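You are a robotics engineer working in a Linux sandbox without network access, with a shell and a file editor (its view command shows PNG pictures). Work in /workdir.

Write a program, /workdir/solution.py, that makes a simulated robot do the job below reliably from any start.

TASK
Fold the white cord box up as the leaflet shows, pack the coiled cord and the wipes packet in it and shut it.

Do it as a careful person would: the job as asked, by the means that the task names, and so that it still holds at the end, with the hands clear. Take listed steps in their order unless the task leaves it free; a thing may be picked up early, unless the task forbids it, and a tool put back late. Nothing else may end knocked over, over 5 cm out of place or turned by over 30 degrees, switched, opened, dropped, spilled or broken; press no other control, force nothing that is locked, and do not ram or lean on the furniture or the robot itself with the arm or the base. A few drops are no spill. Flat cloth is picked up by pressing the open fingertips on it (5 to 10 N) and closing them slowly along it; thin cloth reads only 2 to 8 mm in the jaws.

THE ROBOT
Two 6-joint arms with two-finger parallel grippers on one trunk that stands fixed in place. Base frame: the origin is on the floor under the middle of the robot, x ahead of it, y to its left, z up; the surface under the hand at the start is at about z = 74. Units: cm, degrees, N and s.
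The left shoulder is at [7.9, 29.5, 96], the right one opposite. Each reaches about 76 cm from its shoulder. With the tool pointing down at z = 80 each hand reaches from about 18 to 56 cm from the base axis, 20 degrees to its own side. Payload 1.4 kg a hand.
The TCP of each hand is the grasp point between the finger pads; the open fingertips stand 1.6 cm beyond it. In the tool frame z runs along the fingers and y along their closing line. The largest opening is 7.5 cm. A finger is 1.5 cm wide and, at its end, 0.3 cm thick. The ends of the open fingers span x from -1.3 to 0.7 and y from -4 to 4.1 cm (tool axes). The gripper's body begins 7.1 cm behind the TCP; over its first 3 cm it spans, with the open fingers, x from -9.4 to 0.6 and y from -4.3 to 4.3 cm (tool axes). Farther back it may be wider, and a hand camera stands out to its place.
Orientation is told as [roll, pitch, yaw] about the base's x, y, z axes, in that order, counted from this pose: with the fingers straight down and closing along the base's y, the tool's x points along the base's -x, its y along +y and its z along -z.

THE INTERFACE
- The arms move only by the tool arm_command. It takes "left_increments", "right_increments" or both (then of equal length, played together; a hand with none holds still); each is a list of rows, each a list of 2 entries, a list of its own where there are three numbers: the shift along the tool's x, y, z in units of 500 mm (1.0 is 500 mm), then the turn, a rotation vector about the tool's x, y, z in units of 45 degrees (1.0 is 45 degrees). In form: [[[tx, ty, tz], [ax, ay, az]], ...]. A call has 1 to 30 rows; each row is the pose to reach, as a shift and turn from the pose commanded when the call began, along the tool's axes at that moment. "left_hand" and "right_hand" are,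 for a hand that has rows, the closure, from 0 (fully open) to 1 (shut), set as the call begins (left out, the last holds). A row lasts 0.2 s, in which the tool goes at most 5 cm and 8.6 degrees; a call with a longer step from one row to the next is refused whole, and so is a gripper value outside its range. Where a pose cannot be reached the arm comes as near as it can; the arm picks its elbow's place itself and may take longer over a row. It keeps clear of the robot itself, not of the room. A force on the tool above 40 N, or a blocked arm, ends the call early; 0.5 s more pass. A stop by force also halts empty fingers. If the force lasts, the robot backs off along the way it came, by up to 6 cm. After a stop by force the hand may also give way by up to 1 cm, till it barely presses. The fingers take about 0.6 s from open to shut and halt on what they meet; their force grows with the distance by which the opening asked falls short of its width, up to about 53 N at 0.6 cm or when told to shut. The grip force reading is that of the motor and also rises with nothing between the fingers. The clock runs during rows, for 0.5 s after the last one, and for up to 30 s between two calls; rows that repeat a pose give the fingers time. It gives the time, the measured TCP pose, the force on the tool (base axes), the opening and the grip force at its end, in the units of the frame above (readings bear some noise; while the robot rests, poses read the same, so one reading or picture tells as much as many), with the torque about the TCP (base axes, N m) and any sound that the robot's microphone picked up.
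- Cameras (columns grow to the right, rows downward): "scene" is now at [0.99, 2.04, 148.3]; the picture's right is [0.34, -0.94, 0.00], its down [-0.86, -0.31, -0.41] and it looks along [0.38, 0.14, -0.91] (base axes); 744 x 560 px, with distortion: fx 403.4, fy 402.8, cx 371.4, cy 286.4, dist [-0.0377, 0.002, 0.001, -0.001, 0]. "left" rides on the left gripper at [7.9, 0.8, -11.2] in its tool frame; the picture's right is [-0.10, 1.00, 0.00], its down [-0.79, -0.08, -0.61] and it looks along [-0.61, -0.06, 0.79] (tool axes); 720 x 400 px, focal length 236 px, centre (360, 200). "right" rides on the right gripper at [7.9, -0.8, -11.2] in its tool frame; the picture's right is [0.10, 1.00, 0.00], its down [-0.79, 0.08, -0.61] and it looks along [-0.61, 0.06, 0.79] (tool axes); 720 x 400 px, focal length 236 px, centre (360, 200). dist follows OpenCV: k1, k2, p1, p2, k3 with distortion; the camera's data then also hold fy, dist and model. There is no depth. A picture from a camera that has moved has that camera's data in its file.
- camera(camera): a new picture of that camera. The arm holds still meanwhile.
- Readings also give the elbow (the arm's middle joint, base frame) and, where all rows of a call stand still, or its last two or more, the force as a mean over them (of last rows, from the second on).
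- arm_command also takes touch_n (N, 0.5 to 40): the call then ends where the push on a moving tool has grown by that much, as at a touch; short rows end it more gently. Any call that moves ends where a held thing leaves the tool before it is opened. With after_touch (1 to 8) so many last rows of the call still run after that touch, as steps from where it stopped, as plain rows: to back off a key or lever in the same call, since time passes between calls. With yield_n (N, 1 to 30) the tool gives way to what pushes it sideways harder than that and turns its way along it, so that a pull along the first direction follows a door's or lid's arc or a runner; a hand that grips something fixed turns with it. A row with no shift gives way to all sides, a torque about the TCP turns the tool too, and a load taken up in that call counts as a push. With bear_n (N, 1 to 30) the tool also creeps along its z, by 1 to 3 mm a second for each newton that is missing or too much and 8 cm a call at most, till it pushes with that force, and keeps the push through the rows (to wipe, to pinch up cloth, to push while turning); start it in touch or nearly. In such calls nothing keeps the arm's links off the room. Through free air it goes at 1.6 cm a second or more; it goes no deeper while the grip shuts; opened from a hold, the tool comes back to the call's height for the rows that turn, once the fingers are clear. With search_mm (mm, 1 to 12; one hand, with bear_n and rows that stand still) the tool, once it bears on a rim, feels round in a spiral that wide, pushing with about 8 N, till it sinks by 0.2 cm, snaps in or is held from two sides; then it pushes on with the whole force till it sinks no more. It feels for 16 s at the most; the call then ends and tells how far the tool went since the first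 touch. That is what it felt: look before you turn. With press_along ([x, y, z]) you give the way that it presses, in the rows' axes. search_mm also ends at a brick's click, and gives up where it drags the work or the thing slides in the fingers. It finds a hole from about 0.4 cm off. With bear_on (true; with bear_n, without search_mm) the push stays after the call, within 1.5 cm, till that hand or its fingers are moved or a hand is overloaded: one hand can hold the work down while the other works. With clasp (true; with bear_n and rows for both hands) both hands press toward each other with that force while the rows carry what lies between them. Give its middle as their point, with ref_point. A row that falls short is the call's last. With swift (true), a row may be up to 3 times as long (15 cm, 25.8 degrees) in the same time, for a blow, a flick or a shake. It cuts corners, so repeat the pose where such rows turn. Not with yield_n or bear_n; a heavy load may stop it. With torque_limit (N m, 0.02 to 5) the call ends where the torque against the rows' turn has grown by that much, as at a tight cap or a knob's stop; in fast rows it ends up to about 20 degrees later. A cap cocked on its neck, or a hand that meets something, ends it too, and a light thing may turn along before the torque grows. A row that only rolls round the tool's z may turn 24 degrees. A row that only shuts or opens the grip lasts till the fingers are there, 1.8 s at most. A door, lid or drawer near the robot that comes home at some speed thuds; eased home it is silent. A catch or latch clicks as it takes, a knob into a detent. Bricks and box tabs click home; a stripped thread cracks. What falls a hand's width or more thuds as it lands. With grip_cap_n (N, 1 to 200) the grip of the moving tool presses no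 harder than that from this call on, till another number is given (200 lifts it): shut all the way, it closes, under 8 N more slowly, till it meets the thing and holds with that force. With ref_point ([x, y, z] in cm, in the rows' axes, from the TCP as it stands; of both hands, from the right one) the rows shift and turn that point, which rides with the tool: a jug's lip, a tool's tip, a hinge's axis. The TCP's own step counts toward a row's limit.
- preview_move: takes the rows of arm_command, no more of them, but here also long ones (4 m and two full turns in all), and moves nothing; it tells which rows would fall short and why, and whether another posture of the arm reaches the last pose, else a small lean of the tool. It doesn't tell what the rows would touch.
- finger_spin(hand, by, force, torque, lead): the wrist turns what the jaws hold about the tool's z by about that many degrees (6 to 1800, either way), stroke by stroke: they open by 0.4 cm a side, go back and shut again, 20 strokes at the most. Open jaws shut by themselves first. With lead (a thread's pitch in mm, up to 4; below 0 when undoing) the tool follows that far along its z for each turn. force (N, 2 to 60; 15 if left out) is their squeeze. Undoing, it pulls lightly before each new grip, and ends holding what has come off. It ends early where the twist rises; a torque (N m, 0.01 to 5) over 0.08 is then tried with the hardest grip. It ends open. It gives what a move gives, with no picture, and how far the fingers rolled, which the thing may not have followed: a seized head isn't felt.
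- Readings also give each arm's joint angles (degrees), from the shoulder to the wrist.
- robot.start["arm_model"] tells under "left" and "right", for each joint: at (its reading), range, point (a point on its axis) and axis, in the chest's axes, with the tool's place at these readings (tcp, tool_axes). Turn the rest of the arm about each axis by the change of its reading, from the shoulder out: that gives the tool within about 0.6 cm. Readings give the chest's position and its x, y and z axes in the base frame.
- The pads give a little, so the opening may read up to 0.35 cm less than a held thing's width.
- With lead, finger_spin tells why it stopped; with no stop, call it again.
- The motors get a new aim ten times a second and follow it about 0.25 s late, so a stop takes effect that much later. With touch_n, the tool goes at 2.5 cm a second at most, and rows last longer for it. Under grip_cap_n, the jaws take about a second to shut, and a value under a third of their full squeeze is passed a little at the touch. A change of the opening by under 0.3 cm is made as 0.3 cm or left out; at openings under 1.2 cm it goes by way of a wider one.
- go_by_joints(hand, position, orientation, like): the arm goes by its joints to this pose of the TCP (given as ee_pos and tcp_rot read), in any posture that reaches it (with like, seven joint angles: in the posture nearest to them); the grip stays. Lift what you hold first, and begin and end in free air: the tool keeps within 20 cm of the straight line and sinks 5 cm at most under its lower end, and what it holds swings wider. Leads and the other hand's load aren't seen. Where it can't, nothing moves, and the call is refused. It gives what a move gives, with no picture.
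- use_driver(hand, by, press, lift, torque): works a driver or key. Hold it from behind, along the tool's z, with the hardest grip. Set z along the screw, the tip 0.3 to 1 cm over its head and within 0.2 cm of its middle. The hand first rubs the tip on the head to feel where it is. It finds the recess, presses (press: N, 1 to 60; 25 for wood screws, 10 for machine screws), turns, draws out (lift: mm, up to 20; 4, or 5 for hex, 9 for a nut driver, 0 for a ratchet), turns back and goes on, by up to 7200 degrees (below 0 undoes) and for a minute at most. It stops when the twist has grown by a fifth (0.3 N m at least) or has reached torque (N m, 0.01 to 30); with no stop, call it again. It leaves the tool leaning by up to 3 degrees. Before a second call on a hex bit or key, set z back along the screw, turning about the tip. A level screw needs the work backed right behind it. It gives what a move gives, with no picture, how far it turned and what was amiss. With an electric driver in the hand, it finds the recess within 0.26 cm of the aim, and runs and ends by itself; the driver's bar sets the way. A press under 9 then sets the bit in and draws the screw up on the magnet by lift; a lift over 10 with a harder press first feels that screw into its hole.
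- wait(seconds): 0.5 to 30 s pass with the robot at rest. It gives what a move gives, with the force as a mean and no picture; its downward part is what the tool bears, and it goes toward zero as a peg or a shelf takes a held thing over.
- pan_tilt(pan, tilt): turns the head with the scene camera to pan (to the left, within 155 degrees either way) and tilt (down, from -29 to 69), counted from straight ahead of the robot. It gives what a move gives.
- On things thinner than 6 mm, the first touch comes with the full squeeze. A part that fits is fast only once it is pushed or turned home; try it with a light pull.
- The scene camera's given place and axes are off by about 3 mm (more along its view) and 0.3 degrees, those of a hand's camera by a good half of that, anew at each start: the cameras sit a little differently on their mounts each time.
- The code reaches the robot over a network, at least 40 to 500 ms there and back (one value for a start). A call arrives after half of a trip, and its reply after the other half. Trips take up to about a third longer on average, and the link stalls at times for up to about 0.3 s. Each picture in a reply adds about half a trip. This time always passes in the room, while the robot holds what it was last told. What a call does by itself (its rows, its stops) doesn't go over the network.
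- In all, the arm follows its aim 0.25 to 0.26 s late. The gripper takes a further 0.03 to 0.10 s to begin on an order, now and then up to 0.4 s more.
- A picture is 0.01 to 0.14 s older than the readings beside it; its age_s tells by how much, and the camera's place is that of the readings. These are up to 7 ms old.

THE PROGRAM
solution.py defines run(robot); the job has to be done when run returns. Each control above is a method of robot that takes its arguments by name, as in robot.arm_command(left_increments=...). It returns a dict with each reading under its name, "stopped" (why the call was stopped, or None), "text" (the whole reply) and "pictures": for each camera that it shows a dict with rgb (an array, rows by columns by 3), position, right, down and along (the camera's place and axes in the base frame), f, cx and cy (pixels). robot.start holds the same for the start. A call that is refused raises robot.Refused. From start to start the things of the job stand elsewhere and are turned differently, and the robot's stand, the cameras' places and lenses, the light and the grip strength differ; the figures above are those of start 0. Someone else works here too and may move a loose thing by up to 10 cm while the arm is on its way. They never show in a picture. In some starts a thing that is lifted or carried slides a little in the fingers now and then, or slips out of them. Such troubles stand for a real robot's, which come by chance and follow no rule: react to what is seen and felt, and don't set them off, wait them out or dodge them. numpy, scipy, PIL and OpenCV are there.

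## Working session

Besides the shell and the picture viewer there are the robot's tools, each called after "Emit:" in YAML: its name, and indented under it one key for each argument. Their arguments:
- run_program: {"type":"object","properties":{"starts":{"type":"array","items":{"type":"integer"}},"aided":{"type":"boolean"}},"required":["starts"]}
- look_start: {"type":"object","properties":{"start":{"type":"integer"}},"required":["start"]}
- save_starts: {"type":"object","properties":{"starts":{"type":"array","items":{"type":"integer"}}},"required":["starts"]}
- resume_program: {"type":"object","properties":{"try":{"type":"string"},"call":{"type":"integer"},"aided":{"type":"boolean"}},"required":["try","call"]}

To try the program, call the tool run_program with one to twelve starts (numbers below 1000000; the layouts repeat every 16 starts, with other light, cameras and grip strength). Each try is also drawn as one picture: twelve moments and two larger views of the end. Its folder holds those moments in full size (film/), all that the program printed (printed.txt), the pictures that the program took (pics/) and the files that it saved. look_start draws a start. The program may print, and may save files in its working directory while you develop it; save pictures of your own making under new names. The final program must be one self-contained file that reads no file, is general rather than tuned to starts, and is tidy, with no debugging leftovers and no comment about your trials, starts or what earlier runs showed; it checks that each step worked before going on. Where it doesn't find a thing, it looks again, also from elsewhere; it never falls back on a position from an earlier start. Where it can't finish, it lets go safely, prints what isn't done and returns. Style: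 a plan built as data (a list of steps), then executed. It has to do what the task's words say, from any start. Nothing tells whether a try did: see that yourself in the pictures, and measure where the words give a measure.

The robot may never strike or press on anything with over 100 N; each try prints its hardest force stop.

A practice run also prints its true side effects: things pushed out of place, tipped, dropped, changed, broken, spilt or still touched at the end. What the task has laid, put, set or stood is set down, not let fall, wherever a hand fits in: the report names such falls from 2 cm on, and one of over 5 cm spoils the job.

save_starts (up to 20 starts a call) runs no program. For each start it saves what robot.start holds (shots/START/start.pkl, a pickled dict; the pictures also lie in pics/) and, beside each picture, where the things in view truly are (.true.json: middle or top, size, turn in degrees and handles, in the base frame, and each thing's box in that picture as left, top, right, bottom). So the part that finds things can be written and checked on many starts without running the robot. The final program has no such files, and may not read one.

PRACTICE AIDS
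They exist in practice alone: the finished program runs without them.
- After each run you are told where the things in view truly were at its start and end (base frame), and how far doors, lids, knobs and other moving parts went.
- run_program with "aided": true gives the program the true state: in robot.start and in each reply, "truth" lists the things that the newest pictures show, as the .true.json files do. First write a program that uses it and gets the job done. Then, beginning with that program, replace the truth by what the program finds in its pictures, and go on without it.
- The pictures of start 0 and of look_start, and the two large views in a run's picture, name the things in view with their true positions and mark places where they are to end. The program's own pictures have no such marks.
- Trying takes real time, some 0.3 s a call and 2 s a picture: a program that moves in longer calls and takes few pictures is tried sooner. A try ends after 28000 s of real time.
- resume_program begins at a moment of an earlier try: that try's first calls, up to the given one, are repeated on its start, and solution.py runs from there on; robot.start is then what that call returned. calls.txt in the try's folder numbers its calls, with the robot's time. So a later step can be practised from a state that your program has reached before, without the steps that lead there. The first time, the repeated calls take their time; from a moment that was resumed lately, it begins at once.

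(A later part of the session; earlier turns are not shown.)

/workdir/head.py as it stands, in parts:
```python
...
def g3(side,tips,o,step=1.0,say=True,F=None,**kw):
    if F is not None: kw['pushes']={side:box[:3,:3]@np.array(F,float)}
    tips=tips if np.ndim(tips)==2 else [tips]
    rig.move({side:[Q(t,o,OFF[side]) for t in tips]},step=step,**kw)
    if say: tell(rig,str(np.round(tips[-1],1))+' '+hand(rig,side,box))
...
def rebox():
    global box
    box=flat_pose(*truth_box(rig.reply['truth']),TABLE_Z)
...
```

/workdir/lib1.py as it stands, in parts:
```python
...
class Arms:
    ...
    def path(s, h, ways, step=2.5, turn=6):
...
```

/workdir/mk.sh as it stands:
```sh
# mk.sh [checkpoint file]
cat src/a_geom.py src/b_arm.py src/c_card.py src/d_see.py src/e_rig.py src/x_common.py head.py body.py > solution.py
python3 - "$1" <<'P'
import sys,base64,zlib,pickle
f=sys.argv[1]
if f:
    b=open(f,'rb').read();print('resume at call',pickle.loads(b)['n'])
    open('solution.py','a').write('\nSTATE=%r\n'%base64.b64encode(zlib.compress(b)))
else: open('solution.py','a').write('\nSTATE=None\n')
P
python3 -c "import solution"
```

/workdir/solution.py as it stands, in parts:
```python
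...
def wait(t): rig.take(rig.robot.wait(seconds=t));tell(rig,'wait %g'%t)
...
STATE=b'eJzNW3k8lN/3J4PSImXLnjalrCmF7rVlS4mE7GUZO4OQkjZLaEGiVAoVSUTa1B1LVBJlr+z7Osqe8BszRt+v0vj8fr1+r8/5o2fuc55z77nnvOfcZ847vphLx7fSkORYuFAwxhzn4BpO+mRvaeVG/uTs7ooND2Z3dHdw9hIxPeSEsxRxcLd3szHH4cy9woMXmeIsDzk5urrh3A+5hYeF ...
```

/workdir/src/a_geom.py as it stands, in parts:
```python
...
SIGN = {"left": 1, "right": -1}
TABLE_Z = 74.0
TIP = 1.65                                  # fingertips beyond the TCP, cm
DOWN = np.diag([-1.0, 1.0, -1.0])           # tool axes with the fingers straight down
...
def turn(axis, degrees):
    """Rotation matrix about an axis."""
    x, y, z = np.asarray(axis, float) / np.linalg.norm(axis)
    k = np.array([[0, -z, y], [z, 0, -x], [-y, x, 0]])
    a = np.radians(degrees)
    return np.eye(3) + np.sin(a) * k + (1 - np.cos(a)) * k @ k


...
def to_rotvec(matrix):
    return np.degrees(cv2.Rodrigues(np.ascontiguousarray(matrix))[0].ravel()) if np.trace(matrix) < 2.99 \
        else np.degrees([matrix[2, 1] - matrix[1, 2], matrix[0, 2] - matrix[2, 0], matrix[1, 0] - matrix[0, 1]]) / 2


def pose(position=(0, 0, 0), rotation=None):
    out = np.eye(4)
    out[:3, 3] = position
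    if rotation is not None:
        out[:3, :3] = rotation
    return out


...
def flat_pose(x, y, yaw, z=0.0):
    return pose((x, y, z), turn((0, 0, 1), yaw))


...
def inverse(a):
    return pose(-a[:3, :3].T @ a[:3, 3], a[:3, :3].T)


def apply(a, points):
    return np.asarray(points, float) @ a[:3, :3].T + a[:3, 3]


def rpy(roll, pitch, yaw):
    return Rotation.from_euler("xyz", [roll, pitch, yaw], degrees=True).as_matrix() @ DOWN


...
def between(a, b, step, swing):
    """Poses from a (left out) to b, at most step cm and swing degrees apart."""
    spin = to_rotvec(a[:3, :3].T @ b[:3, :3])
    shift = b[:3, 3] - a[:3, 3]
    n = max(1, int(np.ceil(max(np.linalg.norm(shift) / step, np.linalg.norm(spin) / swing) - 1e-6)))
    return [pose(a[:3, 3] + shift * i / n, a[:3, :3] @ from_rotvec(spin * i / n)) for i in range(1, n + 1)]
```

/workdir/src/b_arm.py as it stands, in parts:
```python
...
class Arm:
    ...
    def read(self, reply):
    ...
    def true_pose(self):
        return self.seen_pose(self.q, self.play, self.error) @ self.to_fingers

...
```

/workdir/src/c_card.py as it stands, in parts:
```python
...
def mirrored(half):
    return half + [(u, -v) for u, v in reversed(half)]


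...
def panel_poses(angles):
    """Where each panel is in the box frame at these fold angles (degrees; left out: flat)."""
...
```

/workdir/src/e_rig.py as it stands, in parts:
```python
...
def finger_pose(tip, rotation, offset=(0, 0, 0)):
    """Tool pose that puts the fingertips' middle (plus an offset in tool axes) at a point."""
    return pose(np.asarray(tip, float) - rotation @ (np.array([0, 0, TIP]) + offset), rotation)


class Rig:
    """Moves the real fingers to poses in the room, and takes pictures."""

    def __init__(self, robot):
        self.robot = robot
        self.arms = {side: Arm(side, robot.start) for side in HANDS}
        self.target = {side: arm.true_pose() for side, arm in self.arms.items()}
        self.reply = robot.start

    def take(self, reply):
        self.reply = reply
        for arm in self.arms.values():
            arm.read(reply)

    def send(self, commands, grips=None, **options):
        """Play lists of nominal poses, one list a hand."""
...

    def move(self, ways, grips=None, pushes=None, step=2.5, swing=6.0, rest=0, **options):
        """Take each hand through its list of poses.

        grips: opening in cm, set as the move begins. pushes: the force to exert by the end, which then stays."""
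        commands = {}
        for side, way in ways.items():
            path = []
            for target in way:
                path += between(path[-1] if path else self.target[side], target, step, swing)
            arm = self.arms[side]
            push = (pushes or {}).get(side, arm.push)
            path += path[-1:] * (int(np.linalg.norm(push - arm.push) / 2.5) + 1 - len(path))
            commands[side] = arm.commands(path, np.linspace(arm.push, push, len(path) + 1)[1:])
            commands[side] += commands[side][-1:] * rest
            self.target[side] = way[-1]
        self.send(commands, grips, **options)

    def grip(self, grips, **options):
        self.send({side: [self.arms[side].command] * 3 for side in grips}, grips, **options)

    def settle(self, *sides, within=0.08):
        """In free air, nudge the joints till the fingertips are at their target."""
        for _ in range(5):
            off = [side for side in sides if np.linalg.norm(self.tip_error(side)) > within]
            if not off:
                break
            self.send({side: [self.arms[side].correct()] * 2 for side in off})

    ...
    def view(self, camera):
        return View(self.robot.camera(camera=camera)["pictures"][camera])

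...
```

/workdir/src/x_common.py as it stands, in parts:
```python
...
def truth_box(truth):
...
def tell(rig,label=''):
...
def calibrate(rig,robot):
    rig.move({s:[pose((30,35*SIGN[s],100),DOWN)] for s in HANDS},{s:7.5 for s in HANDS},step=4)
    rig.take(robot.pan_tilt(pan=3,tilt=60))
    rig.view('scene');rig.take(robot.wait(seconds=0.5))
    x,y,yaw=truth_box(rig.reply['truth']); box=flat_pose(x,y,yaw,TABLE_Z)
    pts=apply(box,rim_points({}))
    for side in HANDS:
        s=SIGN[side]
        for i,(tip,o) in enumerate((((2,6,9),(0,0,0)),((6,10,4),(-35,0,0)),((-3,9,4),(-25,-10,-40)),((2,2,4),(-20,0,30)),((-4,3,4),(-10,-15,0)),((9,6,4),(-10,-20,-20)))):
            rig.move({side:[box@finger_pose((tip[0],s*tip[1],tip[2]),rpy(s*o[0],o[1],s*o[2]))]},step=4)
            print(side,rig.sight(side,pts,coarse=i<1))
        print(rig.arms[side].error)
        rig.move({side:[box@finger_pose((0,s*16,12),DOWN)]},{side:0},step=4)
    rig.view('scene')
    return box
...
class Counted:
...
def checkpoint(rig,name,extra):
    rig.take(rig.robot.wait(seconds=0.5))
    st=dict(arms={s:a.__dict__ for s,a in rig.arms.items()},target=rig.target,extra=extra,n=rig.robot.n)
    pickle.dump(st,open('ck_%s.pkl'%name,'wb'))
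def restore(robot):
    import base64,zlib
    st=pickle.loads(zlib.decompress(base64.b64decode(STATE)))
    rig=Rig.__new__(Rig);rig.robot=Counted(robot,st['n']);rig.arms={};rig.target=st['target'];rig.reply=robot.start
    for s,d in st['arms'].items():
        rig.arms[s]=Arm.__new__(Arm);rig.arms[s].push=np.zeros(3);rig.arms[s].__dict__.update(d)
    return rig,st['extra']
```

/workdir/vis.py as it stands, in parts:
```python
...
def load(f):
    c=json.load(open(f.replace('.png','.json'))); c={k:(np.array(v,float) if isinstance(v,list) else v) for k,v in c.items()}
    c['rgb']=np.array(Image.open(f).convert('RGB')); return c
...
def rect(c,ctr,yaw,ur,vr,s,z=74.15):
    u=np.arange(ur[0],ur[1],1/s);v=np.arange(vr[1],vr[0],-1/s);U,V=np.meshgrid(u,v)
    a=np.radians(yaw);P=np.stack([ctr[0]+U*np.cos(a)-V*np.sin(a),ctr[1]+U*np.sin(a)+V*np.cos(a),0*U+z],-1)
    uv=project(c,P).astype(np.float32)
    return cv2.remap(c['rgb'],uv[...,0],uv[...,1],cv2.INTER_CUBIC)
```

```bash
cd /workdir && python3 -c "
import json,glob
for i in range(16):
    d={}
    for f in glob.glob('shots/%d/pics/*.true.json'%i):
        t=json.load(open(f));t=t if isinstance(t,list) else t.get('things',t)
        for x in t: d[x['name']]=x
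    print(i,' | '.join('%s %s %s'%(n[:14],x.get('centre'),x.get('yaw')) for n,x in d.items() if 'cord box' not in n or n=='white cord box'))
"; cat vis.py; cat mos.py
```

```text
0 white cord box [41.3, 10.5, 74.1] -25.0 | coiled cord [23.4, 23.4, 74.8] -84.0 | wipes packet [29.8, -12.3, 74.8] -50.0
1 white cord box [40.3, -8.0, 74.1] -82.0 | coiled cord [55.3, 22.2, 74.8] 104.0 | wipes packet [39.9, -31.7, 74.8] -30.0 | orange patch c [39.3, -46.0, 74.2] None
2 white cord box [28.9, -1.9, 74.1] -56.0 | coiled cord [34.3, 25.5, 74.8] -40.0 | wipes packet [48.9, -13.5, 74.8] -96.0
3 white cord box [38.4, 0.4, 74.1] -83.0 | coiled cord [37.5, 36.1, 74.8] -126.0 | wipes packet [40.2, -20.8, 74.8] -157.0 | orange patch c [34.3, -36.0, 74.2] None
4 white cord box [37.6, 4.7, 74.1] -91.0 | coiled cord [48.0, 26.0, 74.8] 103.0 | wipes packet [33.4, -21.0, 74.8] 142.0
5 white cord box [32.9, 7.2, 74.1] -84.0 | coiled cord [30.1, 31.1, 74.8] 142.0 | wipes packet [37.2, -19.1, 74.8] -38.0
6 white cord box [44.5, -0.5, 74.1] -84.0 | coiled cord [49.1, 23.3, 74.8] -87.0 | wipes packet [49.2, -22.5, 74.8] 90.0
7 white cord box [37.6, 4.2, 74.1] -90.0 | coiled cord [31.8, 30.9, 74.8] -27.0 | wipes packet [41.3, -20.3, 74.8] -118.0
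8 white cord box [31.4, 11.6, 74.1] -97.0 | coiled cord [28.1, 36.0, 74.8] 48.0 | wipes packet [30.9, -12.9, 74.8] -6.0
9 white cord box [29.4, 15.6, 74.1] -108.0 | coiled cord [49.0, 33.3, 74.8] -151.0 | wipes packet [22.5, -16.3, 74.8] -30.0
10 white cord box [36.4, -3.4, 74.1] -107.0 | coiled cord [42.6, 20.0, 74.8] -80.0 | wipes packet [38.6, -26.6, 74.8] -45.0
11 white cord box [29.5, -6.8, 74.1] -79.0 | coiled cord [46.8, 16.6, 74.8] 171.0 | wipes packet [26.5, -30.4, 74.8] 140.0 | orange patch c [29.3, -46.0, 74.2] None | orange plug [42.9, -48.4, 74.5] -90.0
12 white cord box [33.0, 5.1, 74.1] -98.0 | coiled cord [42.6, 23.3, 74.8] 98.0 | wipes packet [34.7, -21.9, 74.8] 41.0 | blue patch cor [33.9, -45.4, 74.2] None | blue plug [47.5, -43.0, 74.5] -90.0 | teal plug [47.9, -52.4, 74.5] -90.0 | orange patch c [34.3, -36.0, 74.2] None | orange plug [47.9, -38.4, 74.5] -90.0
13 white cord box [33.7, -0.2, 74.1] -86.0 | coiled cord [42.0, 29.0, 74.8] -109.0 | wipes packet [37.1, -25.8, 74.8] 27.0
14 white cord box [28.1, 5.0, 74.1] -97.0 | coiled cord [41.5, 25.6, 74.8] 137.0 | wipes packet [34.0, -15.7, 74.8] -133.0
15 white cord box [33.9, 4.4, 74.1] -108.0 | coiled cord [43.8, 28.3, 74.8] -123.0 | wipes packet [33.1, -24.5, 74.8] 44.0
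import numpy as np,cv2,json
from PIL import Image
def load(f):
    c=json.load(open(f.replace('.png','.json'))); c={k:(np.array(v,float) if isinstance(v,list) else v) for k,v in c.items()}
    c['rgb']=np.array(Image.open(f).convert('RGB')); return c
def project(c,P):
    d=np.asarray(P,float)-c['position']; x=d@c['right'];y=d@c['down'];z=d@c['along']
    x=x/z;y=y/z
    if 'dist' in c:
        k1,k2,p1,p2,k3=c['dist'];r=x*x+y*y;g=1+k1*r+k2*r*r+k3*r**3
        x,y=x*g+2*p1*x*y+p2*(r+2*x*x),y*g+p1*(r+2*y*y)+2*p2*x*y
    return np.stack([c['cx']+c['f']*x,c['cy']+c.get('fy',c['f'])*y],-1)
def ray(c,uv):
    uv=np.asarray(uv,float); x=(uv[...,0]-c['cx'])/c['f'];y=(uv[...,1]-c['cy'])/c.get('fy',c['f'])
    if 'dist' in c:
        k1,k2,p1,p2,k3=c['dist'];x0,y0=x,y
        for _ in range(8):
            r=x*x+y*y;g=1+k1*r+k2*r*r+k3*r**3
            x,y=(x0-2*p1*x*y-p2*(r+2*x*x))/g,(y0-p1*(r+2*y*y)-2*p2*x*y)/g
    return x[...,None]*c['right']+y[...,None]*c['down']+c['along']
def onplane(c,uv,z):
    d=ray(c,uv); return c['position']+d*((z-c['position'][2])/d[...,2])[...,None]
def rect(c,ctr,yaw,ur,vr,s,z=74.15):
    u=np.arange(ur[0],ur[1],1/s);v=np.arange(vr[1],vr[0],-1/s);U,V=np.meshgrid(u,v)
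    a=np.radians(yaw);P=np.stack([ctr[0]+U*np.cos(a)-V*np.sin(a),ctr[1]+U*np.sin(a)+V*np.cos(a),0*U+z],-1)
    uv=project(c,P).astype(np.float32)
    return cv2.remap(c['rgb'],uv[...,0],uv[...,1],cv2.INTER_CUBIC)
import sys,glob
from PIL import Image,ImageDraw
# usage: mos.py cols scale files...
cols=int(sys.argv[1]);sc=float(sys.argv[2]);F=sys.argv[3:]
ims=[]
for f in F:
    im=Image.open(f).convert('RGB')
    if im.size==(720,400): im=im.rotate(180)
    im=im.resize((int(im.width*sc),int(im.height*sc)),Image.LANCZOS); ImageDraw.Draw(im).text((3,3),f.split('/')[-1],fill=(255,255,0)); ims.append(im)
w=max(i.width for i in ims);rows=[ims[k:k+cols] for k in range(0,len(ims),cols)]
H=sum(max(i.height for i in r) for r in rows)
out=Image.new('RGB',(w*cols,H));y=0
for r in rows:
    for k,i in enumerate(r): out.paste(i,(k*w,y))
    y+=max(i.height for i in r)
out.save('/workdir/v/a.png')
```

```bash
cd /workdir && cat > /tmp/td.py <<'E'
import sys;sys.path.insert(0,'/workdir')
from vis import *
ims=[]
for i in range(16):
    c=load('shots/%d/pics/000_scene.png'%i);s=3.3
    im=rect(c,(0,0),0,(5,90),(-55,60),s,74.0)
    im=np.ascontiguousarray(np.rot90(im))
    for x in (20,40,60,80): y=int((90-x)*s);cv2.line(im,(0,y),(im.shape[1],y),(255,255,0),1)
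    for yy in (-40,-20,0,20,40): x=int((60-yy)*s);cv2.line(im,(x,0),(x,im.shape[0]),(255,255,0),1)
    cv2.putText(im,str(i),(3,20),0,.7,(255,0,0),2);ims.append(im)
Image.fromarray(np.vstack([np.hstack(ims[k:k+4]) for k in range(0,16,4)])).save('/workdir/v/a.png')
E
python3 /tmp/td.py
```

```text
(no output)
```

View /workdir/v/a.png

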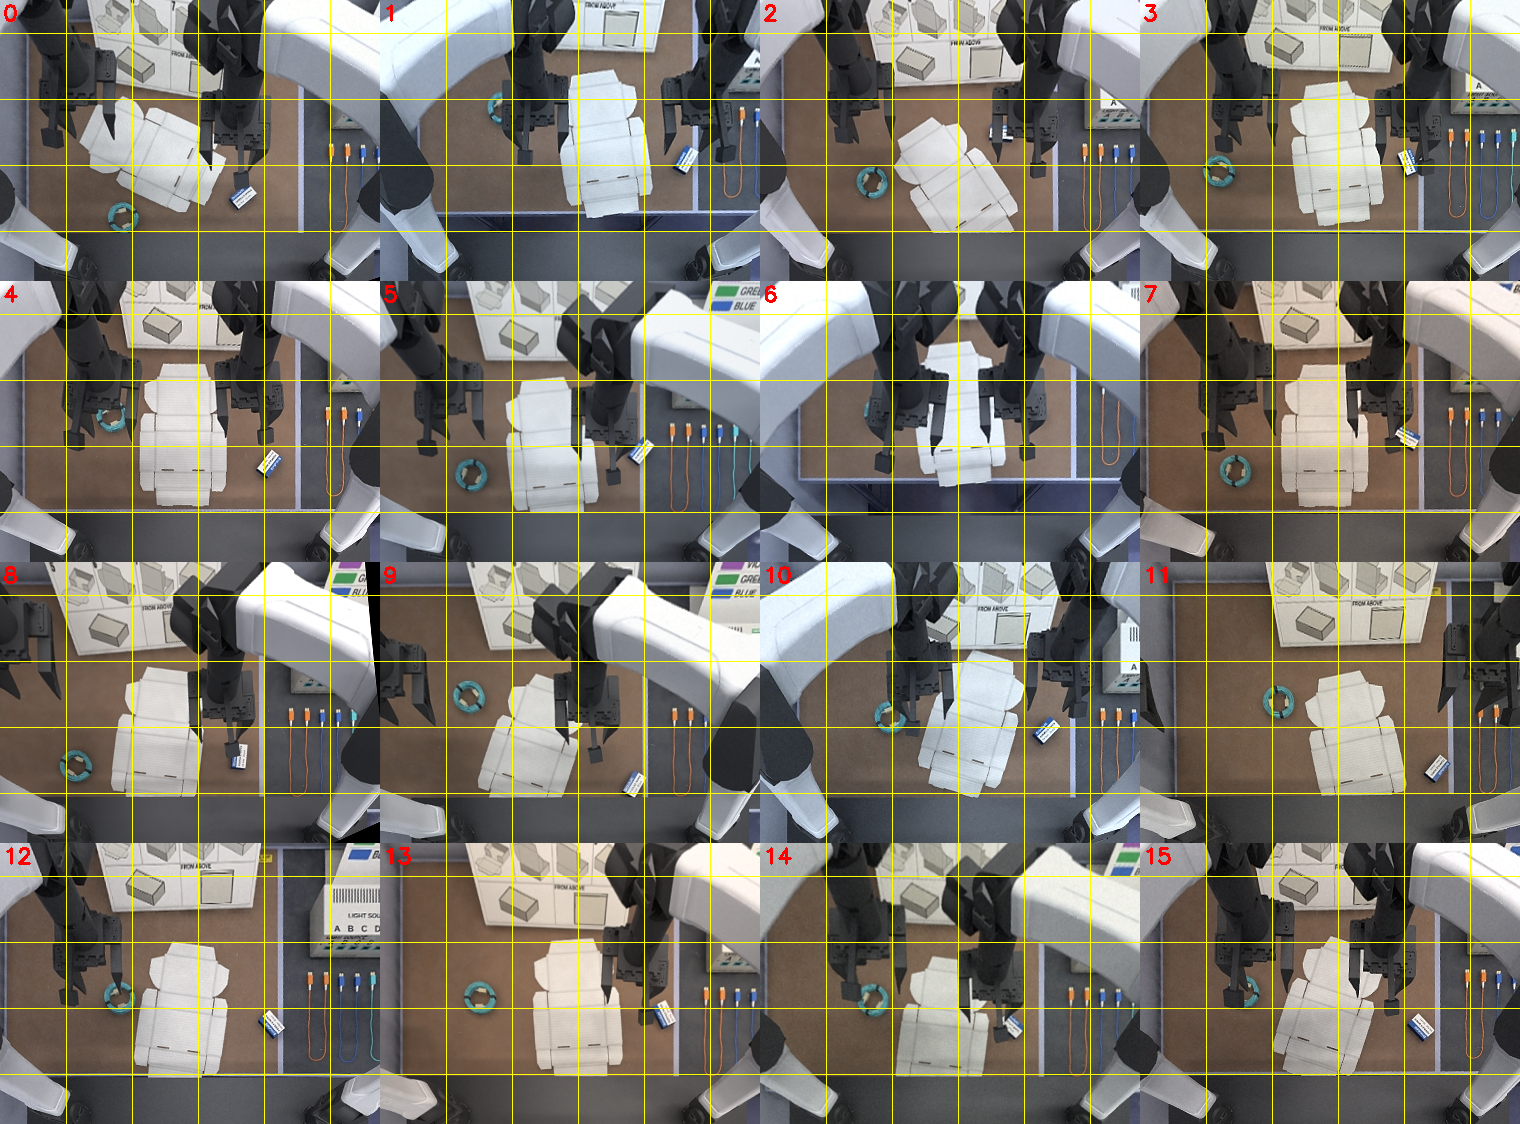

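```bash
cd /workdir && cat > body.py <<'E'
def exp():
    import re
    a=rig.arms['left'];log=[]
    first=True
    for y,z in ((6,75),(6,80),(6,85),(15,75)):
        line=[]
        for o in ((0,0,0),(0,-15,0),(0,-30,0),(-45,0,0),(-45,-15,0),(-45,-30,0),(0,0,-90),(0,-20,-90),(0,-40,-90),(0,-55,-90),(-30,-30,-90),(0,0,-45),(0,0,60)):
            R=turn((1,0,0),o[0])@turn((0,1,0),o[1])@turn((0,0,1),o[2])@DOWN
            rows=[finger_pose((x,y,z),R) for x in range(44,14,-1)]
            st=[inverse(a.command)@r for r in rows]
            r=rig.robot.preview_move(left_increments=[[(s[:3,3]/50).tolist(),(to_rotvec(s[:3,:3])/45).tolist()] for s in st])
            log.append((y,z,o,r['text']))
            if first: print(r['text'][:900],r.keys());first=False
    pickle.dump(log,open('prev.pkl','wb'))
E
sh mk.sh runs/009_start4/ck_cal.pkl
```

```text
resume at call 44
```

Emit:
resume_program:
  try: "009_start4"
  call: 44

```text
start 4: the program ran to its end; ended at 52 s after 52 calls; force stops 0; side effects: none; picture: runs/026_start4/film.png
truly, at the start (base frame, cm): white cord box middle [37.6, 4.7, 74.1], turned -91.0 degrees; coiled cord middle [48.0, 26.0, 74.8], turned 103.0 degrees; white cord box inside top [37.8, 4.7, 74.3], turned -91.0 degrees; wipes packet middle [33.4, -21.0, 74.8], turned 142.0 degrees; white cord box right front ear middle [28.6, -6.0, 74.1], turned to -0.0 degrees (shut 90.0, open 0.0); white cord box right side middle [37.5, -6.1, 74.1], turned to -0.0 degrees (shut 90.0, open 0.0); white cord box right back ear middle [46.0, -6.1, 74.1], turned to 0.0 degrees (shut 90.0, open 0.0); white cord box front wall middle [29.0, 4.8, 74.1], turned to -0.0 degrees (shut 90.0, open 0.0); white cord box left front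 ear middle [28.9, 15.5, 74.1], turned to -0.0 degrees (shut 90.0, open 0.0); white cord box wall top middle [26.3, 4.8, 74.1], turned to -0.0 degrees (shut 90.0, open 0.0); white cord box inner wall middle [23.6, 4.8, 74.1], turned to 0.0 degrees (shut 90.0, open 0.0); white cord box left side middle [37.7, 15.5, 74.1], turned to -0.0 degrees (shut 90.0, open 0.0); white cord box back wall middle [46.2, 4.6, 74.1], turned to -0.0 degrees (shut 90.0, open 0.0); white cord box right lid wing middle [54.5, -5.2, 74.1], turned to 0.0 degrees (shut 90.0, open 0.0); white cord box left back ear middle [46.3, 15.3, 74.1], turned to 0.0 degrees (shut 90.0, open 0.0); white cord box lid middle [54.3, 4.5, 74.1], turned to -0.0 degrees (shut 90.0, open 0.0)
truly, at the end (base frame, cm): white cord box middle [37.6, 4.7, 74.1], turned -91.0 degrees; coiled cord middle [48.0, 26.0, 74.8], turned 103.0 degrees; white cord box inside top [37.8, 4.7, 74.3], turned -91.0 degrees; wipes packet middle [33.4, -21.0, 74.8], turned 142.0 degrees; white cord box right side middle [37.5, -6.1, 74.1], turned to -0.0 degrees (shut 90.0, open 0.0); white cord box left side middle [37.7, 15.5, 74.1], turned to -0.0 degrees (shut 90.0, open 0.0); white cord box right back ear middle [46.0, -6.1, 74.1], turned to 0.0 degrees (shut 90.0, open 0.0); white cord box right front ear middle [28.6, -6.0, 74.1], turned to -0.0 degrees (shut 90.0, open 0.0); white cord box left back ear middle [46.3, 15.3, 74.1], turned to 0.0 degrees (shut 90.0, open 0.0); white cord box left front ear middle [28.9, 15.5, 74.1], turned to -0.0 degrees (shut 90.0, open 0.0); white cord box front wall middle [29.0, 4.8, 74.1], turned to -0.0 degrees (shut 90.0, open 0.0); white cord box back wall middle [46.2, 4.6, 74.1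], turned to -0.0 degrees (shut 90.0, open 0.0); white cord box right lid wing middle [54.5, -5.2, 74.1], turned to 0.0 degrees (shut 90.0, open 0.0); white cord box left lid wing middle [54.7, 14.2, 74.1], turned to 0.0 degrees (shut 90.0, open 0.0); white cord box wall top middle [26.3, 4.8, 74.1], turned to -0.0 degrees (shut 90.0, open 0.0); white cord box inner wall middle [23.6, 4.8, 74.1], turned to 0.0 degrees (shut 90.0, open 0.0)
truly, parts that move: white cord box right front ear turns from 90 (shut) to 0 (open) degrees: -0 at the start, -0 to -0 on the way, -0 at the end; white cord box right side turns from 90 (shut) to 0 (open) degrees: -0 at the start, -0 to -0 on the way, -0 at the end; white cord box right back ear turns from 90 (shut) to 0 (open) degrees: 0 at the start, 0 to 0 on the way, 0 at the end; white cord box front wall turns from 90 (shut) to 0 (open) degrees: -0 at the start, -0 to -0 on the way, -0 at the end; white cord box left front ear turns from 90 (shut) to 0 (open) degrees: -0 at the start, -0 to -0 on the way, -0 at the end; white cord box wall top turns from 90 (shut) to 0 (open) degrees: -0 at the start, -0 to -0 on the way, -0 at the end; white cord box inner wall turns from 90 (shut) to 0 (open) degrees: 0 at the start, 0 to 0 on the way, 0 at the end; white cord box left side turns from 90 (shut) to 0 (open) degrees: -0 at the start, -0 to -0 on the way, -0 at the end
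left hand would fall short: row 29, 30 (row 29: the arm would meet the robot's body; short by 1.1 cm and 0.0 degrees; no clear posture reaches the last pose from here) dict_keys(['stopped', 'text', 'left hand would fall short', 'pictures'])
```

```bash
cd /workdir && python3 -c "
import pickle,re
for y,z,o,t in pickle.load(open('runs/026_start4/prev.pkl','rb')):
    m=re.search(r'short: row ([\d, to]+)\((.*?);',t)
    if m:
        r=[45-int(x) for x in re.findall(r'\d+',m.group(1))];print(y,z,o,'bad x',r[0],'..',r[-1],len(r),m.group(2)[7:45])
    else: print(y,z,o,t[:40])
"
```

```text
6 75 (0, 0, 0) bad x 16 .. 15 2  the arm would meet the robot's body
6 75 (0, -15, 0) bad x 29 .. 15 15  the arm would meet the robot's body
6 75 (0, -30, 0) bad x 31 .. 15 17  the arm would meet the robot's body
6 75 (-45, 0, 0) bad x 26 .. 15 12  the arm would meet the robot's body
6 75 (-45, -15, 0) bad x 29 .. 15 15  the arm would meet the robot's body
6 75 (-45, -30, 0) bad x 31 .. 15 17  the arm would meet the robot's body
6 75 (0, 0, -90) bad x 20 .. 15 6  the arm would meet the robot's body
6 75 (0, -20, -90) bad x 23 .. 15 9  the arm would meet the robot's body
6 75 (0, -40, -90) bad x 28 .. 15 14  the arm would meet the robot's body
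6 75 (0, -55, -90) bad x 34 .. 15 20  the arm would meet the robot's body
6 75 (-30, -30, -90) bad x 25 .. 15 11  the arm would meet the robot's body
6 75 (0, 0, -45) bad x 19 .. 15 5  the arm would meet the robot's body
6 75 (0, 0, 60) bad x 19 .. 15 5  the arm would meet the robot's body
6 80 (0, 0, 0) bad x 16 .. 15 2  the arm would meet the robot's body
6 80 (0, -15, 0) bad x 18 .. 15 4  the arm would meet the robot's body
6 80 (0, -30, 0) bad x 20 .. 15 6  the arm would meet the robot's body
6 80 (-45, 0, 0) bad x 16 .. 15 2  the arm would meet the robot's body
6 80 (-45, -15, 0) bad x 28 .. 15 14  the arm would meet the robot's body
6 80 (-45, -30, 0) bad x 31 .. 15 17  the arm would meet the robot's body
6 80 (0, 0, -90) bad x 17 .. 15 3  the arm would meet the robot's body
6 80 (0, -20, -90) bad x 20 .. 15 6  the arm would meet the robot's body
6 80 (0, -40, -90) bad x 26 .. 15 12  the arm would meet the robot's body
6 80 (0, -55, -90) bad x 29 .. 15 15  the arm would meet the robot's body
6 80 (-30, -30, -90) bad x 24 .. 15 10  the arm would meet the robot's body
6 80 (0, 0, -45) bad x 17 .. 15 3  the arm would meet the robot's body
6 80 (0, 0, 60) bad x 17 .. 15 3  the arm would meet the robot's body
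6 85 (0, 0, 0) bad x 16 .. 15 2  the arm would meet the robot's body
6 85 (0, -15, 0) bad x 17 .. 15 3  the arm would meet the robot's body
6 85 (0, -30, 0) bad x 17 .. 15 3  the arm would meet the robot's body
6 85 (-45, 0, 0) bad x 16 .. 15 2  the arm would meet the robot's body
6 85 (-45, -15, 0) bad x 17 .. 15 3  the arm would meet the robot's body
6 85 (-45, -30, 0) bad x 17 .. 15 3  the arm would meet the robot's body
6 85 (0, 0, -90) bad x 43 .. 15 29 the arm would meet the other arm
6 85 (0, -20, -90) bad x 16 .. 15 2  the arm would meet the robot's body
6 85 (0, -40, -90) bad x 17 .. 15 3  the arm would meet the robot's body
6 85 (0, -55, -90) bad x 18 .. 15 4  the arm would meet the robot's body
6 85 (-30, -30, -90) bad x 17 .. 15 3  the arm would meet the robot's body
6 85 (0, 0, -45) bad x 16 .. 15 2  the arm would meet the robot's body
6 85 (0, 0, 60) bad x 16 .. 15 2  the arm would meet the robot's body
15 75 (0, 0, 0) bad x 16 .. 15 2  the arm would meet the robot's body
15 75 (0, -15, 0) bad x 29 .. 15 15  the arm would meet the robot's body
15 75 (0, -30, 0) bad x 31 .. 15 17  the arm would meet the robot's body
15 75 (-45, 0, 0) bad x 26 .. 15 12  the arm would meet the robot's body
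15 75 (-45, -15, 0) bad x 29 .. 15 15  the arm would meet the robot's body
15 75 (-45, -30, 0) bad x 32 .. 15 18  the arm would meet the robot's body
15 75 (0, 0, -90) bad x 20 .. 15 6  the arm would meet the robot's body
15 75 (0, -20, -90) bad x 23 .. 15 9  the arm would meet the robot's body
15 75 (0, -40, -90) bad x 28 .. 15 14  the arm would meet the robot's body
15 75 (0, -55, -90) bad x 34 .. 15 20  the arm would meet the robot's body
15 75 (-30, -30, -90) bad x 25 .. 15 11  joint 3 at its end (1 is at the shoul
15 75 (0, 0, -45) bad x 19 .. 15 5  the arm would meet the robot's body
15 75 (0, 0, 60) bad x 19 .. 15 5  the arm would meet the robot's body
```

```bash
cd /workdir && cat > body.py <<'E'
def exp():
    s='right'
    for F in (5,12):
        rebox()
        g3(s,(3,0,3),(0,0,0),3,say=False,grips={s:7.5});rig.settle(s)
        g3(s,(3,0,.2),(0,0,0),.5,say=False)
        g3(s,(3,0,.3),(0,0,0),.5,F=(0,0,-F))
        g3(s,(0,0,.3),(0,0,0),.5)
        g3(s,(0,-3,.3),(0,0,0),.5)
        g3(s,(0,-3,.3),(0,0,15),.5,swing=3)
        g3(s,(3,0,.3),(0,0,0),.5,swing=3)
        g3(s,(3,0,.3),(0,0,0),.5,F=(0,0,0),say=False)
        g3(s,(3,0,3),(0,0,0),1)
E
sh mk.sh runs/009_start4/ck_cal.pkl
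```

```text
resume at call 44
```

Emit:
resume_program:
  try: "009_start4"
  call: 44
  aided: true

```text
start 4: the program ran to its end; ended at 87 s after 27 calls; force stops 0; side effects: none; picture: runs/027_start4/film.png
truly, at the start (base frame, cm): white cord box middle [37.6, 4.7, 74.1], turned -91.0 degrees; coiled cord middle [48.0, 26.0, 74.8], turned 103.0 degrees; white cord box inside top [37.8, 4.7, 74.3], turned -91.0 degrees; wipes packet middle [33.4, -21.0, 74.8], turned 142.0 degrees; white cord box right front ear middle [28.6, -6.0, 74.1], turned to -0.0 degrees (shut 90.0, open 0.0); white cord box right side middle [37.5, -6.1, 74.1], turned to -0.0 degrees (shut 90.0, open 0.0); white cord box right back ear middle [46.0, -6.1, 74.1], turned to 0.0 degrees (shut 90.0, open 0.0); white cord box front wall middle [29.0, 4.8, 74.1], turned to -0.0 degrees (shut 90.0, open 0.0); white cord box left front ear middle [28.9, 15.5, 74.1], turned to -0.0 degrees (shut 90.0, open 0.0); white cord box wall top middle [26.3, 4.8, 74.1], turned to -0.0 degrees (shut 90.0, open 0.0); white cord box inner wall middle [23.6, 4.8, 74.1], turned to 0.0 degrees (shut 90.0, open 0.0); white cord box left side middle [37.7, 15.5, 74.1], turned to -0.0 degrees (shut 90.0, open 0.0); white cord box back wall middle [46.2, 4.6, 74.1], turned to -0.0 degrees (shut 90.0, open 0.0); white cord box right lid wing middle [54.5, -5.2, 74.1], turned to 0.0 degrees (shut 90.0, open 0.0); white cord box left back ear middle [46.3, 15.3, 74.1], turned to 0.0 degrees (shut 90.0, open 0.0); white cord box lid middle [54.3, 4.5, 74.1], turned to -0.0 degrees (shut 90.0, open 0.0)
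truly, at the end (base frame, cm): white cord box middle [37.5, 4.6, 74.1], turned -91.0 degrees; coiled cord middle [48.0, 26.0, 74.8], turned 103.0 degrees; white cord box inside top [37.6, 4.6, 74.3], turned -91.0 degrees; wipes packet middle [33.4, -21.0, 74.8], turned 142.0 degrees; white cord box back wall middle [46.1, 4.5, 74.2], turned to 0.0 degrees (shut 90.0, open 0.0); white cord box left side middle [37.6, 15.4, 74.2], turned to 0.0 degrees (shut 90.0, open 0.0); white cord box right side middle [37.3, -6.2, 74.2], turned to 0.0 degrees (shut 90.0, open 0.0); white cord box front wall middle [28.8, 4.7, 74.2], turned to 0.0 degrees (shut 90.0, open 0.0); white cord box left back ear middle [46.2, 15.2, 74.2], turned to 0.1 degrees (shut 90.0, open 0.0); white cord box right back ear middle [45.9, -6.2, 74.2], turned to 0.1 degrees (shut 90.0, open 0.0); white cord box wall top middle [26.2, 4.7, 74.2], turned to 0.0 degrees (shut 90.0, open 0.0); white cord box lid middle [54.2, 4.4, 74.2], turned to -0.0 degrees (shut 90.0, open 0.0); white cord box left front ear middle [28.7, 15.4, 74.2], turned to 0.0 degrees (shut 90.0, open 0.0); white cord box right front ear middle [28.5, -6.1, 74.2], turned to 0.0 degrees (shut 90.0, open 0.0); white cord box inner wall middle [23.5, 4.7, 74.2], turned to -0.0 degrees (shut 90.0, open 0.0); white cord box left lid wing middle [54.6, 14.1, 74.2], turned to 0.0 degrees (shut 90.0, open 0.0)
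truly, parts that move: white cord box right front ear turns from 90 (shut) to 0 (open) degrees: -0 at the start, -0 to -0 on the way, 0 at the end; white cord box right side turns from 90 (shut) to 0 (open) degrees: -0 at the start, -0 to -0 on the way, 0 at the end; white cord box right back ear turns from 90 (shut) to 0 (open) degrees: 0 at the start, 0 to 0.1 on the way, 0.1 at the end; white cord box front wall turns from 90 (shut) to 0 (open) degrees: -0 at the start, -0 to -0 on the way, 0 at the end; white cord box left front ear turns from 90 (shut) to 0 (open) degrees: -0 at the start, -0 to -0 on the way, 0 at the end; white cord box wall top turns from 90 (shut) to 0 (open) degrees: -0 at the start, -0 to -0 on the way, 0 at the end; white cord box inner wall turns from 90 (shut) to 0 (open) degrees: 0 at the start, 0 to 0 on the way, -0 at the end; white cord box left side turns from 90 (shut) to 0 (open) degrees: -0 at the start, -0 to -0 on the way, 0 at the end
[3.  0.  0.3] r [2.92 0.19 0.28] F [6. 3. 6.] |  | 37.6 4.7 74.1 y-0.8 t0
[0.  0.  0.3] r [1.88 0.18 0.37] F [10.  5.  4.] |  | 37.5 4.7 74.1 y-0.8 t0
[ 0.  -3.   0.3] r [ 1.13 -1.57  0.49] F [7. 9. 3.] |  | 37.3 4.5 74.1 y-0.4 t0
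[ 0.  -3.   0.3] r [ 0.06 -1.96  0.32] F [-6. -4.  5.] |  | 37.3 4.5 74.1 y-0.4 t0
[3.  0.  0.3] r [ 0.66 -1.26  0.46] F [-11. -10.   6.] |  | 37.4 4.5 74.1 y-0.4 t0
[3 0 3] r [2.91 0.26 2.88] F [-0.  1. -4.] |  | 37.5 4.6 74.1 y-0.8 t0
[3.  0.  0.3] r [ 2.86 -0.19  0.07] F [-7. -6. 13.] |  | 37.5 4.6 74.1 y-0.8 t0
[0.  0.  0.3] r [ 2.44 -0.01  0.18] F [9. 4. 9.] |  | 37.5 4.6 74.1 y-0.8 t0
[ 0.  -3.   0.3] r [ 2.57 -0.51  0.43] F [7. 8. 9.] |  | 37.5 4.6 74.1 y-0.8 t0
[ 0.  -3.   0.3] r [ 1.57 -0.63  0.25] F [-5. -2. 11.] |  | 37.5 4.6 74.1 y-0.8 t0
[3.  0.  0.3] r [ 2.52 -0.28  0.08] F [-7. -6. 13.] |  | 37.5 4.6 74.1 y-0.8 t0
[3 0 3] r [2.89 0.18 2.66] F [-1.  0. -3.] |  | 37.5 4.6 74.1 y-0.8 t0
```

```bash
cd /workdir && python3 - <<'E'
s=open('src/e_rig.py').read()
a=s.index('    def move(self');b=s.index('    def grip(self')
s=s[:a]+'''    def move(self, ways, grips=None, step=2.5, swing=6.0, rest=0, **options):
        """Take each hand through its list of spots. grips: opening in cm, set as the move begins."""
        commands = {}
        for side, way in ways.items():
            arm, last = self.arms[side], self.target[side]
            path, pushes = [], [arm.push]
            for spot in way:
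                part = between(last, spot.pose, step, swing)
                part += part[-1:] * (int(np.linalg.norm(spot.push - pushes[-1]) / 3) + 1 - len(part))
                path += part
                pushes += list(np.linspace(pushes[-1], spot.push, len(part) + 1)[1:])
                last = spot.pose
            commands[side] = arm.commands(path, pushes[1:])
            commands[side] += commands[side][-1:] * rest
            self.target[side] = last
        self.send(commands, grips, **options)

'''+s[b:]
s=s.replace('''class Rig:''','''class Spot:
    """A pose of the real fingers, and the force that they exert there."""

    def __init__(self, tool, push=(0, 0, 0)):
        self.pose = tool
        self.push = np.asarray(push, float)


class Rig:''')
open('src/e_rig.py','w').write(s)
s=open('src/x_common.py').read()
s=s.replace("[pose((30,35*SIGN[s],100),DOWN)]","[Spot(pose((30,35*SIGN[s],100),DOWN))]").replace("[box@finger_pose((tip[0],s*tip[1],tip[2]),rpy(s*o[0],o[1],s*o[2]))]","[Spot(box@finger_pose((tip[0],s*tip[1],tip[2]),rpy(s*o[0],o[1],s*o[2])))]").replace("[box@finger_pose((0,s*16,12),DOWN)]","[Spot(box@finger_pose((0,s*16,12),DOWN))]")
open('src/x_common.py','w').write(s)
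E
cat > src/f_job.py <<'E'


# ---------------------------------------------------------------- the job
# Moves are written for the left hand, in the box frame; for the right hand they are mirrored.

OTHER = {"left": "right", "right": "left"}
MIRROR = np.diag([1.0, -1.0, 1.0])
FAR_CORNER = (-0.6, -0.17, 0)               # of the shut fingertips, in tool axes


def lean(roll=0, pitch=0, yaw=0):
    """Fingers down, then yawed, pitched (below 0: pointing ahead) and rolled (below 0: pointing inward)."""
    return turn((1, 0, 0), roll) @ turn((0, 1, 0), pitch) @ turn((0, 0, 1), yaw) @ DOWN


def polar(radius, degrees):
    return radius * np.array([np.cos(np.radians(degrees)), np.sin(np.radians(degrees))])


def steps(first, last, spacing):
    return np.linspace(first, last, int(np.ceil(abs(last - first) / spacing)) + 1)


def finger_corners(depth, opening=0.0):
    """Corners of the last depth cm of the fingers, from the middle of their tips, in tool axes."""
    return np.array([(x, s * (opening / 2 + 0.17 + 0.185 * h), -h)
                     for h in (0, depth) for x in (0.65, -0.6 - h) for s in (1, -1)])


class Job:
    def __init__(self, rig):
        self.rig = rig
        self.box = None
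        self.angles = {}

    # ------------------------------------------------------------ moving

    def spot(self, side, tip, rotation, push=(0, 0, 0), offset=(0, 0, 0)):
        flip = np.eye(3) if side == "left" else MIRROR
        return Spot(self.box @ finger_pose(flip @ tip, flip @ rotation @ flip, flip @ offset), self.box[:3, :3] @ flip @ push)

    def go(self, side, *way, **options):
        """way: (tip, rotation[, push[, offset]]) for each spot."""
        self.rig.move({side: [self.spot(side, *spot) for spot in way]}, **options)

    def tip(self, side, offset=(0, 0, 0)):
        """Where the fingertips are, in the hand's own (mirrored) box frame."""
        flip = np.eye(3) if side == "left" else MIRROR
        return flip @ apply(inverse(self.box) @ self.rig.arms[side].true_pose(), flip @ offset + (0, 0, TIP))

    def ease(self, side):
        self.rig.move({side: [Spot(self.rig.target[side])]})

    def rise(self, side, height):
        """Stop pushing and go straight up till the fingertips are this high over the table."""
        self.ease(side)
        target = self.rig.target[side]
        up = max(0.0, TABLE_Z + height - apply(target, (0, 0, TIP))[2])
        self.rig.move({side: [Spot(pose((0, 0, up)) @ target)]}, step=1.5)

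    def hold(self, side, u, v, rotation, force=20, height=7):
        """Press the card to the table with the shut fingertips."""
        self.rise(side, height)
        self.go(side, ((u, v, height), rotation), ((u, v, 2), rotation), grips={side: 0})
        self.go(side, ((u, v, 0.2), rotation), step=0.5)
        self.go(side, ((u, v, 0.3), rotation, (0, 0, -force)))

    # ------------------------------------------------------------ folding

    def pry_side(self, side):
        """Lift the side's cut edge by friction, and turn a fingertip in under it."""
        u, v, push = 4.0, 13.1, (0, -8, 0)
        slant = turn((0, 0, 1), -20)
        self.rise(side, 7)
        self.go(side, ((u, v + 1.5, 7), slant @ DOWN, (0, 0, 0), FAR_CORNER),
                ((u, v + 1, 2), slant @ DOWN, (0, 0, 0), FAR_CORNER), grips={side: 0})
        self.rig.settle(side, within=0.2)
        self.go(side, ((u, v + 0.6, 0), slant @ DOWN, (0, 0, -2), FAR_CORNER),
                ((u, v, 0), slant @ DOWN, (0, -8, -2), FAR_CORNER),
                ((u, v, 2), slant @ DOWN, push, FAR_CORNER), step=0.4)
        note(self, side)
        self.go(side, ((u, v, 2), slant @ lean(0, -30), push, FAR_CORNER),
                ((u, v, 2), slant @ lean(-36, -30), push, FAR_CORNER),
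                ((u, v, 2), lean(-36, -30), push, FAR_CORNER),
                ((u, v, 2), lean(-50, -30), push, FAR_CORNER), swing=3)
        note(self, side)
        self.go(side, ((u - 2, v - 0.7, 1.6), lean(-52, -25), (0, -4, 0), FAR_CORNER),
                ((u - 4, v - 1.6, 1.2), lean(-55, -10), (0, -1, 0), FAR_CORNER),
                ((0, v - 1.9, 0.7), lean(-55)), step=0.4, swing=3)
        note(self, side)

    def fold_side(self, side):
        other = OTHER[side]
        if other + " side" in self.angles:
            self.hold(other, 4.0, 7.3, lean(), 18)
        else:
            self.hold(other, 4.5, 12.8, lean(-10), 18)
        self.pry_side(side)
        self.hold(other, 0, 2, lean(-20), height=3)
        self.locate()
        note(self, side)

        def at(angle, force):
            v, w = polar(3.3, angle) + polar(0.45, angle - 90)
            return (0, 8.42 + v, max(0.15 + w, 0.3)), lean(-55 + angle / 15), (0, *polar(force, angle + 90))
        self.go(side, *[at(angle, 5) for angle in steps(15, 145, 10)], step=0.6)
        note(self, side)
        self.rig.robot.wait(seconds=15)
        self.go(side, *[at(angle, 0) for angle in steps(135, 55, 10)], step=0.8)
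        self.angles[side + " side"] = 80
        self.rise(side, 7)

    def fold_ear(self, side, end, most):
        """Sweep an ear round, far past its place, for it springs half of the way back."""
        name = "left %s ear" % end
        ahead = 1 if end == "back" else -1
        rotation = lean(-8, -12 if end == "back" else 0)

        def at(angle, force, gap=0.0):
            panel = panel_poses({"left side": self.angles[side + " side"], name: angle})[name]
            out = -panel[:3, 2]
            touch = apply(panel, (ahead * 9.7, 10.7, 0))
            top = apply(panel, (ahead * 9.7, 12.96, 0))
            corners = finger_corners(top[2] - touch[2]) @ rotation.T
            return touch + out * (gap - (corners @ out).min()), rotation, -force * out
        self.rise(side, 7)
        start = at(0, 0, 1.0)
        self.go(side, ((*start[0][:2], 7), rotation), start)
        self.go(side, *[at(angle, 2) for angle in steps(0, most, 10)], step=0.7)
        note(self, side)
        self.rig.robot.wait(seconds=5)
        self.go(side, *[at(angle, 0) for angle in steps(most - 10, 70, 12)], step=1.0)
        self.rise(side, 7)
        self.angles["%s %s ear" % (side, end)] = 85

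    def fold_ears(self, side):
        self.hold(OTHER[side], 0, 4.5, lean(-15))
        self.locate()
        self.fold_ear(side, "front", 160)
        note(self, side)
        self.fold_ear(side, "back", 170)
E
cat > head.py <<'E'
def note(job,side=None,label=''):
    rig=job.rig
    tell(rig,label+('' if side is None else ' %s %s F%s w%.1f'%(side[0],job.tip(side).round(1),rig.arms[side].force.round(0),rig.arms[side].width)))
def true_locate(self):
    self.rig.view('scene');self.rig.take(self.rig.robot.wait(seconds=0.5))
    self.box=flat_pose(*truth_box(self.rig.reply['truth']),TABLE_Z)
if not hasattr(Job,'locate'): Job.locate=true_locate
def ang(job):
    return {t['name'][15:]:t['now'] for t in job.rig.reply['truth'] if 'now' in t and t['name'].startswith('white cord box')}
def ck(job,name):
    checkpoint(job.rig,name,{k:v for k,v in job.__dict__.items() if k!='rig'});note(job,None,'['+name+']')
def run(robot):
    if STATE: rig,extra=restore(robot)
    else:
        rig=Rig(Counted(robot));extra=calibrate(rig,rig.robot)
    job=Job(rig)
    if isinstance(extra,dict): job.__dict__.update(extra)
    else: job.box=extra
    try: exp(job)
    except Failure as e: print('FAIL',e);note(job)
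E
cat > body.py <<'E'
def exp(job):
    job.fold_side('left');ck(job,'ls')
    job.fold_side('right');ck(job,'rs')
    job.fold_ears('right');ck(job,'re')
    job.fold_ears('left');ck(job,'le')
E
sed -i 's#src/e_rig.py#src/e_rig.py src/f_job.py#' mk.sh; sh mk.sh runs/009_start4/ck_cal.pkl
```

```text
resume at call 44
```

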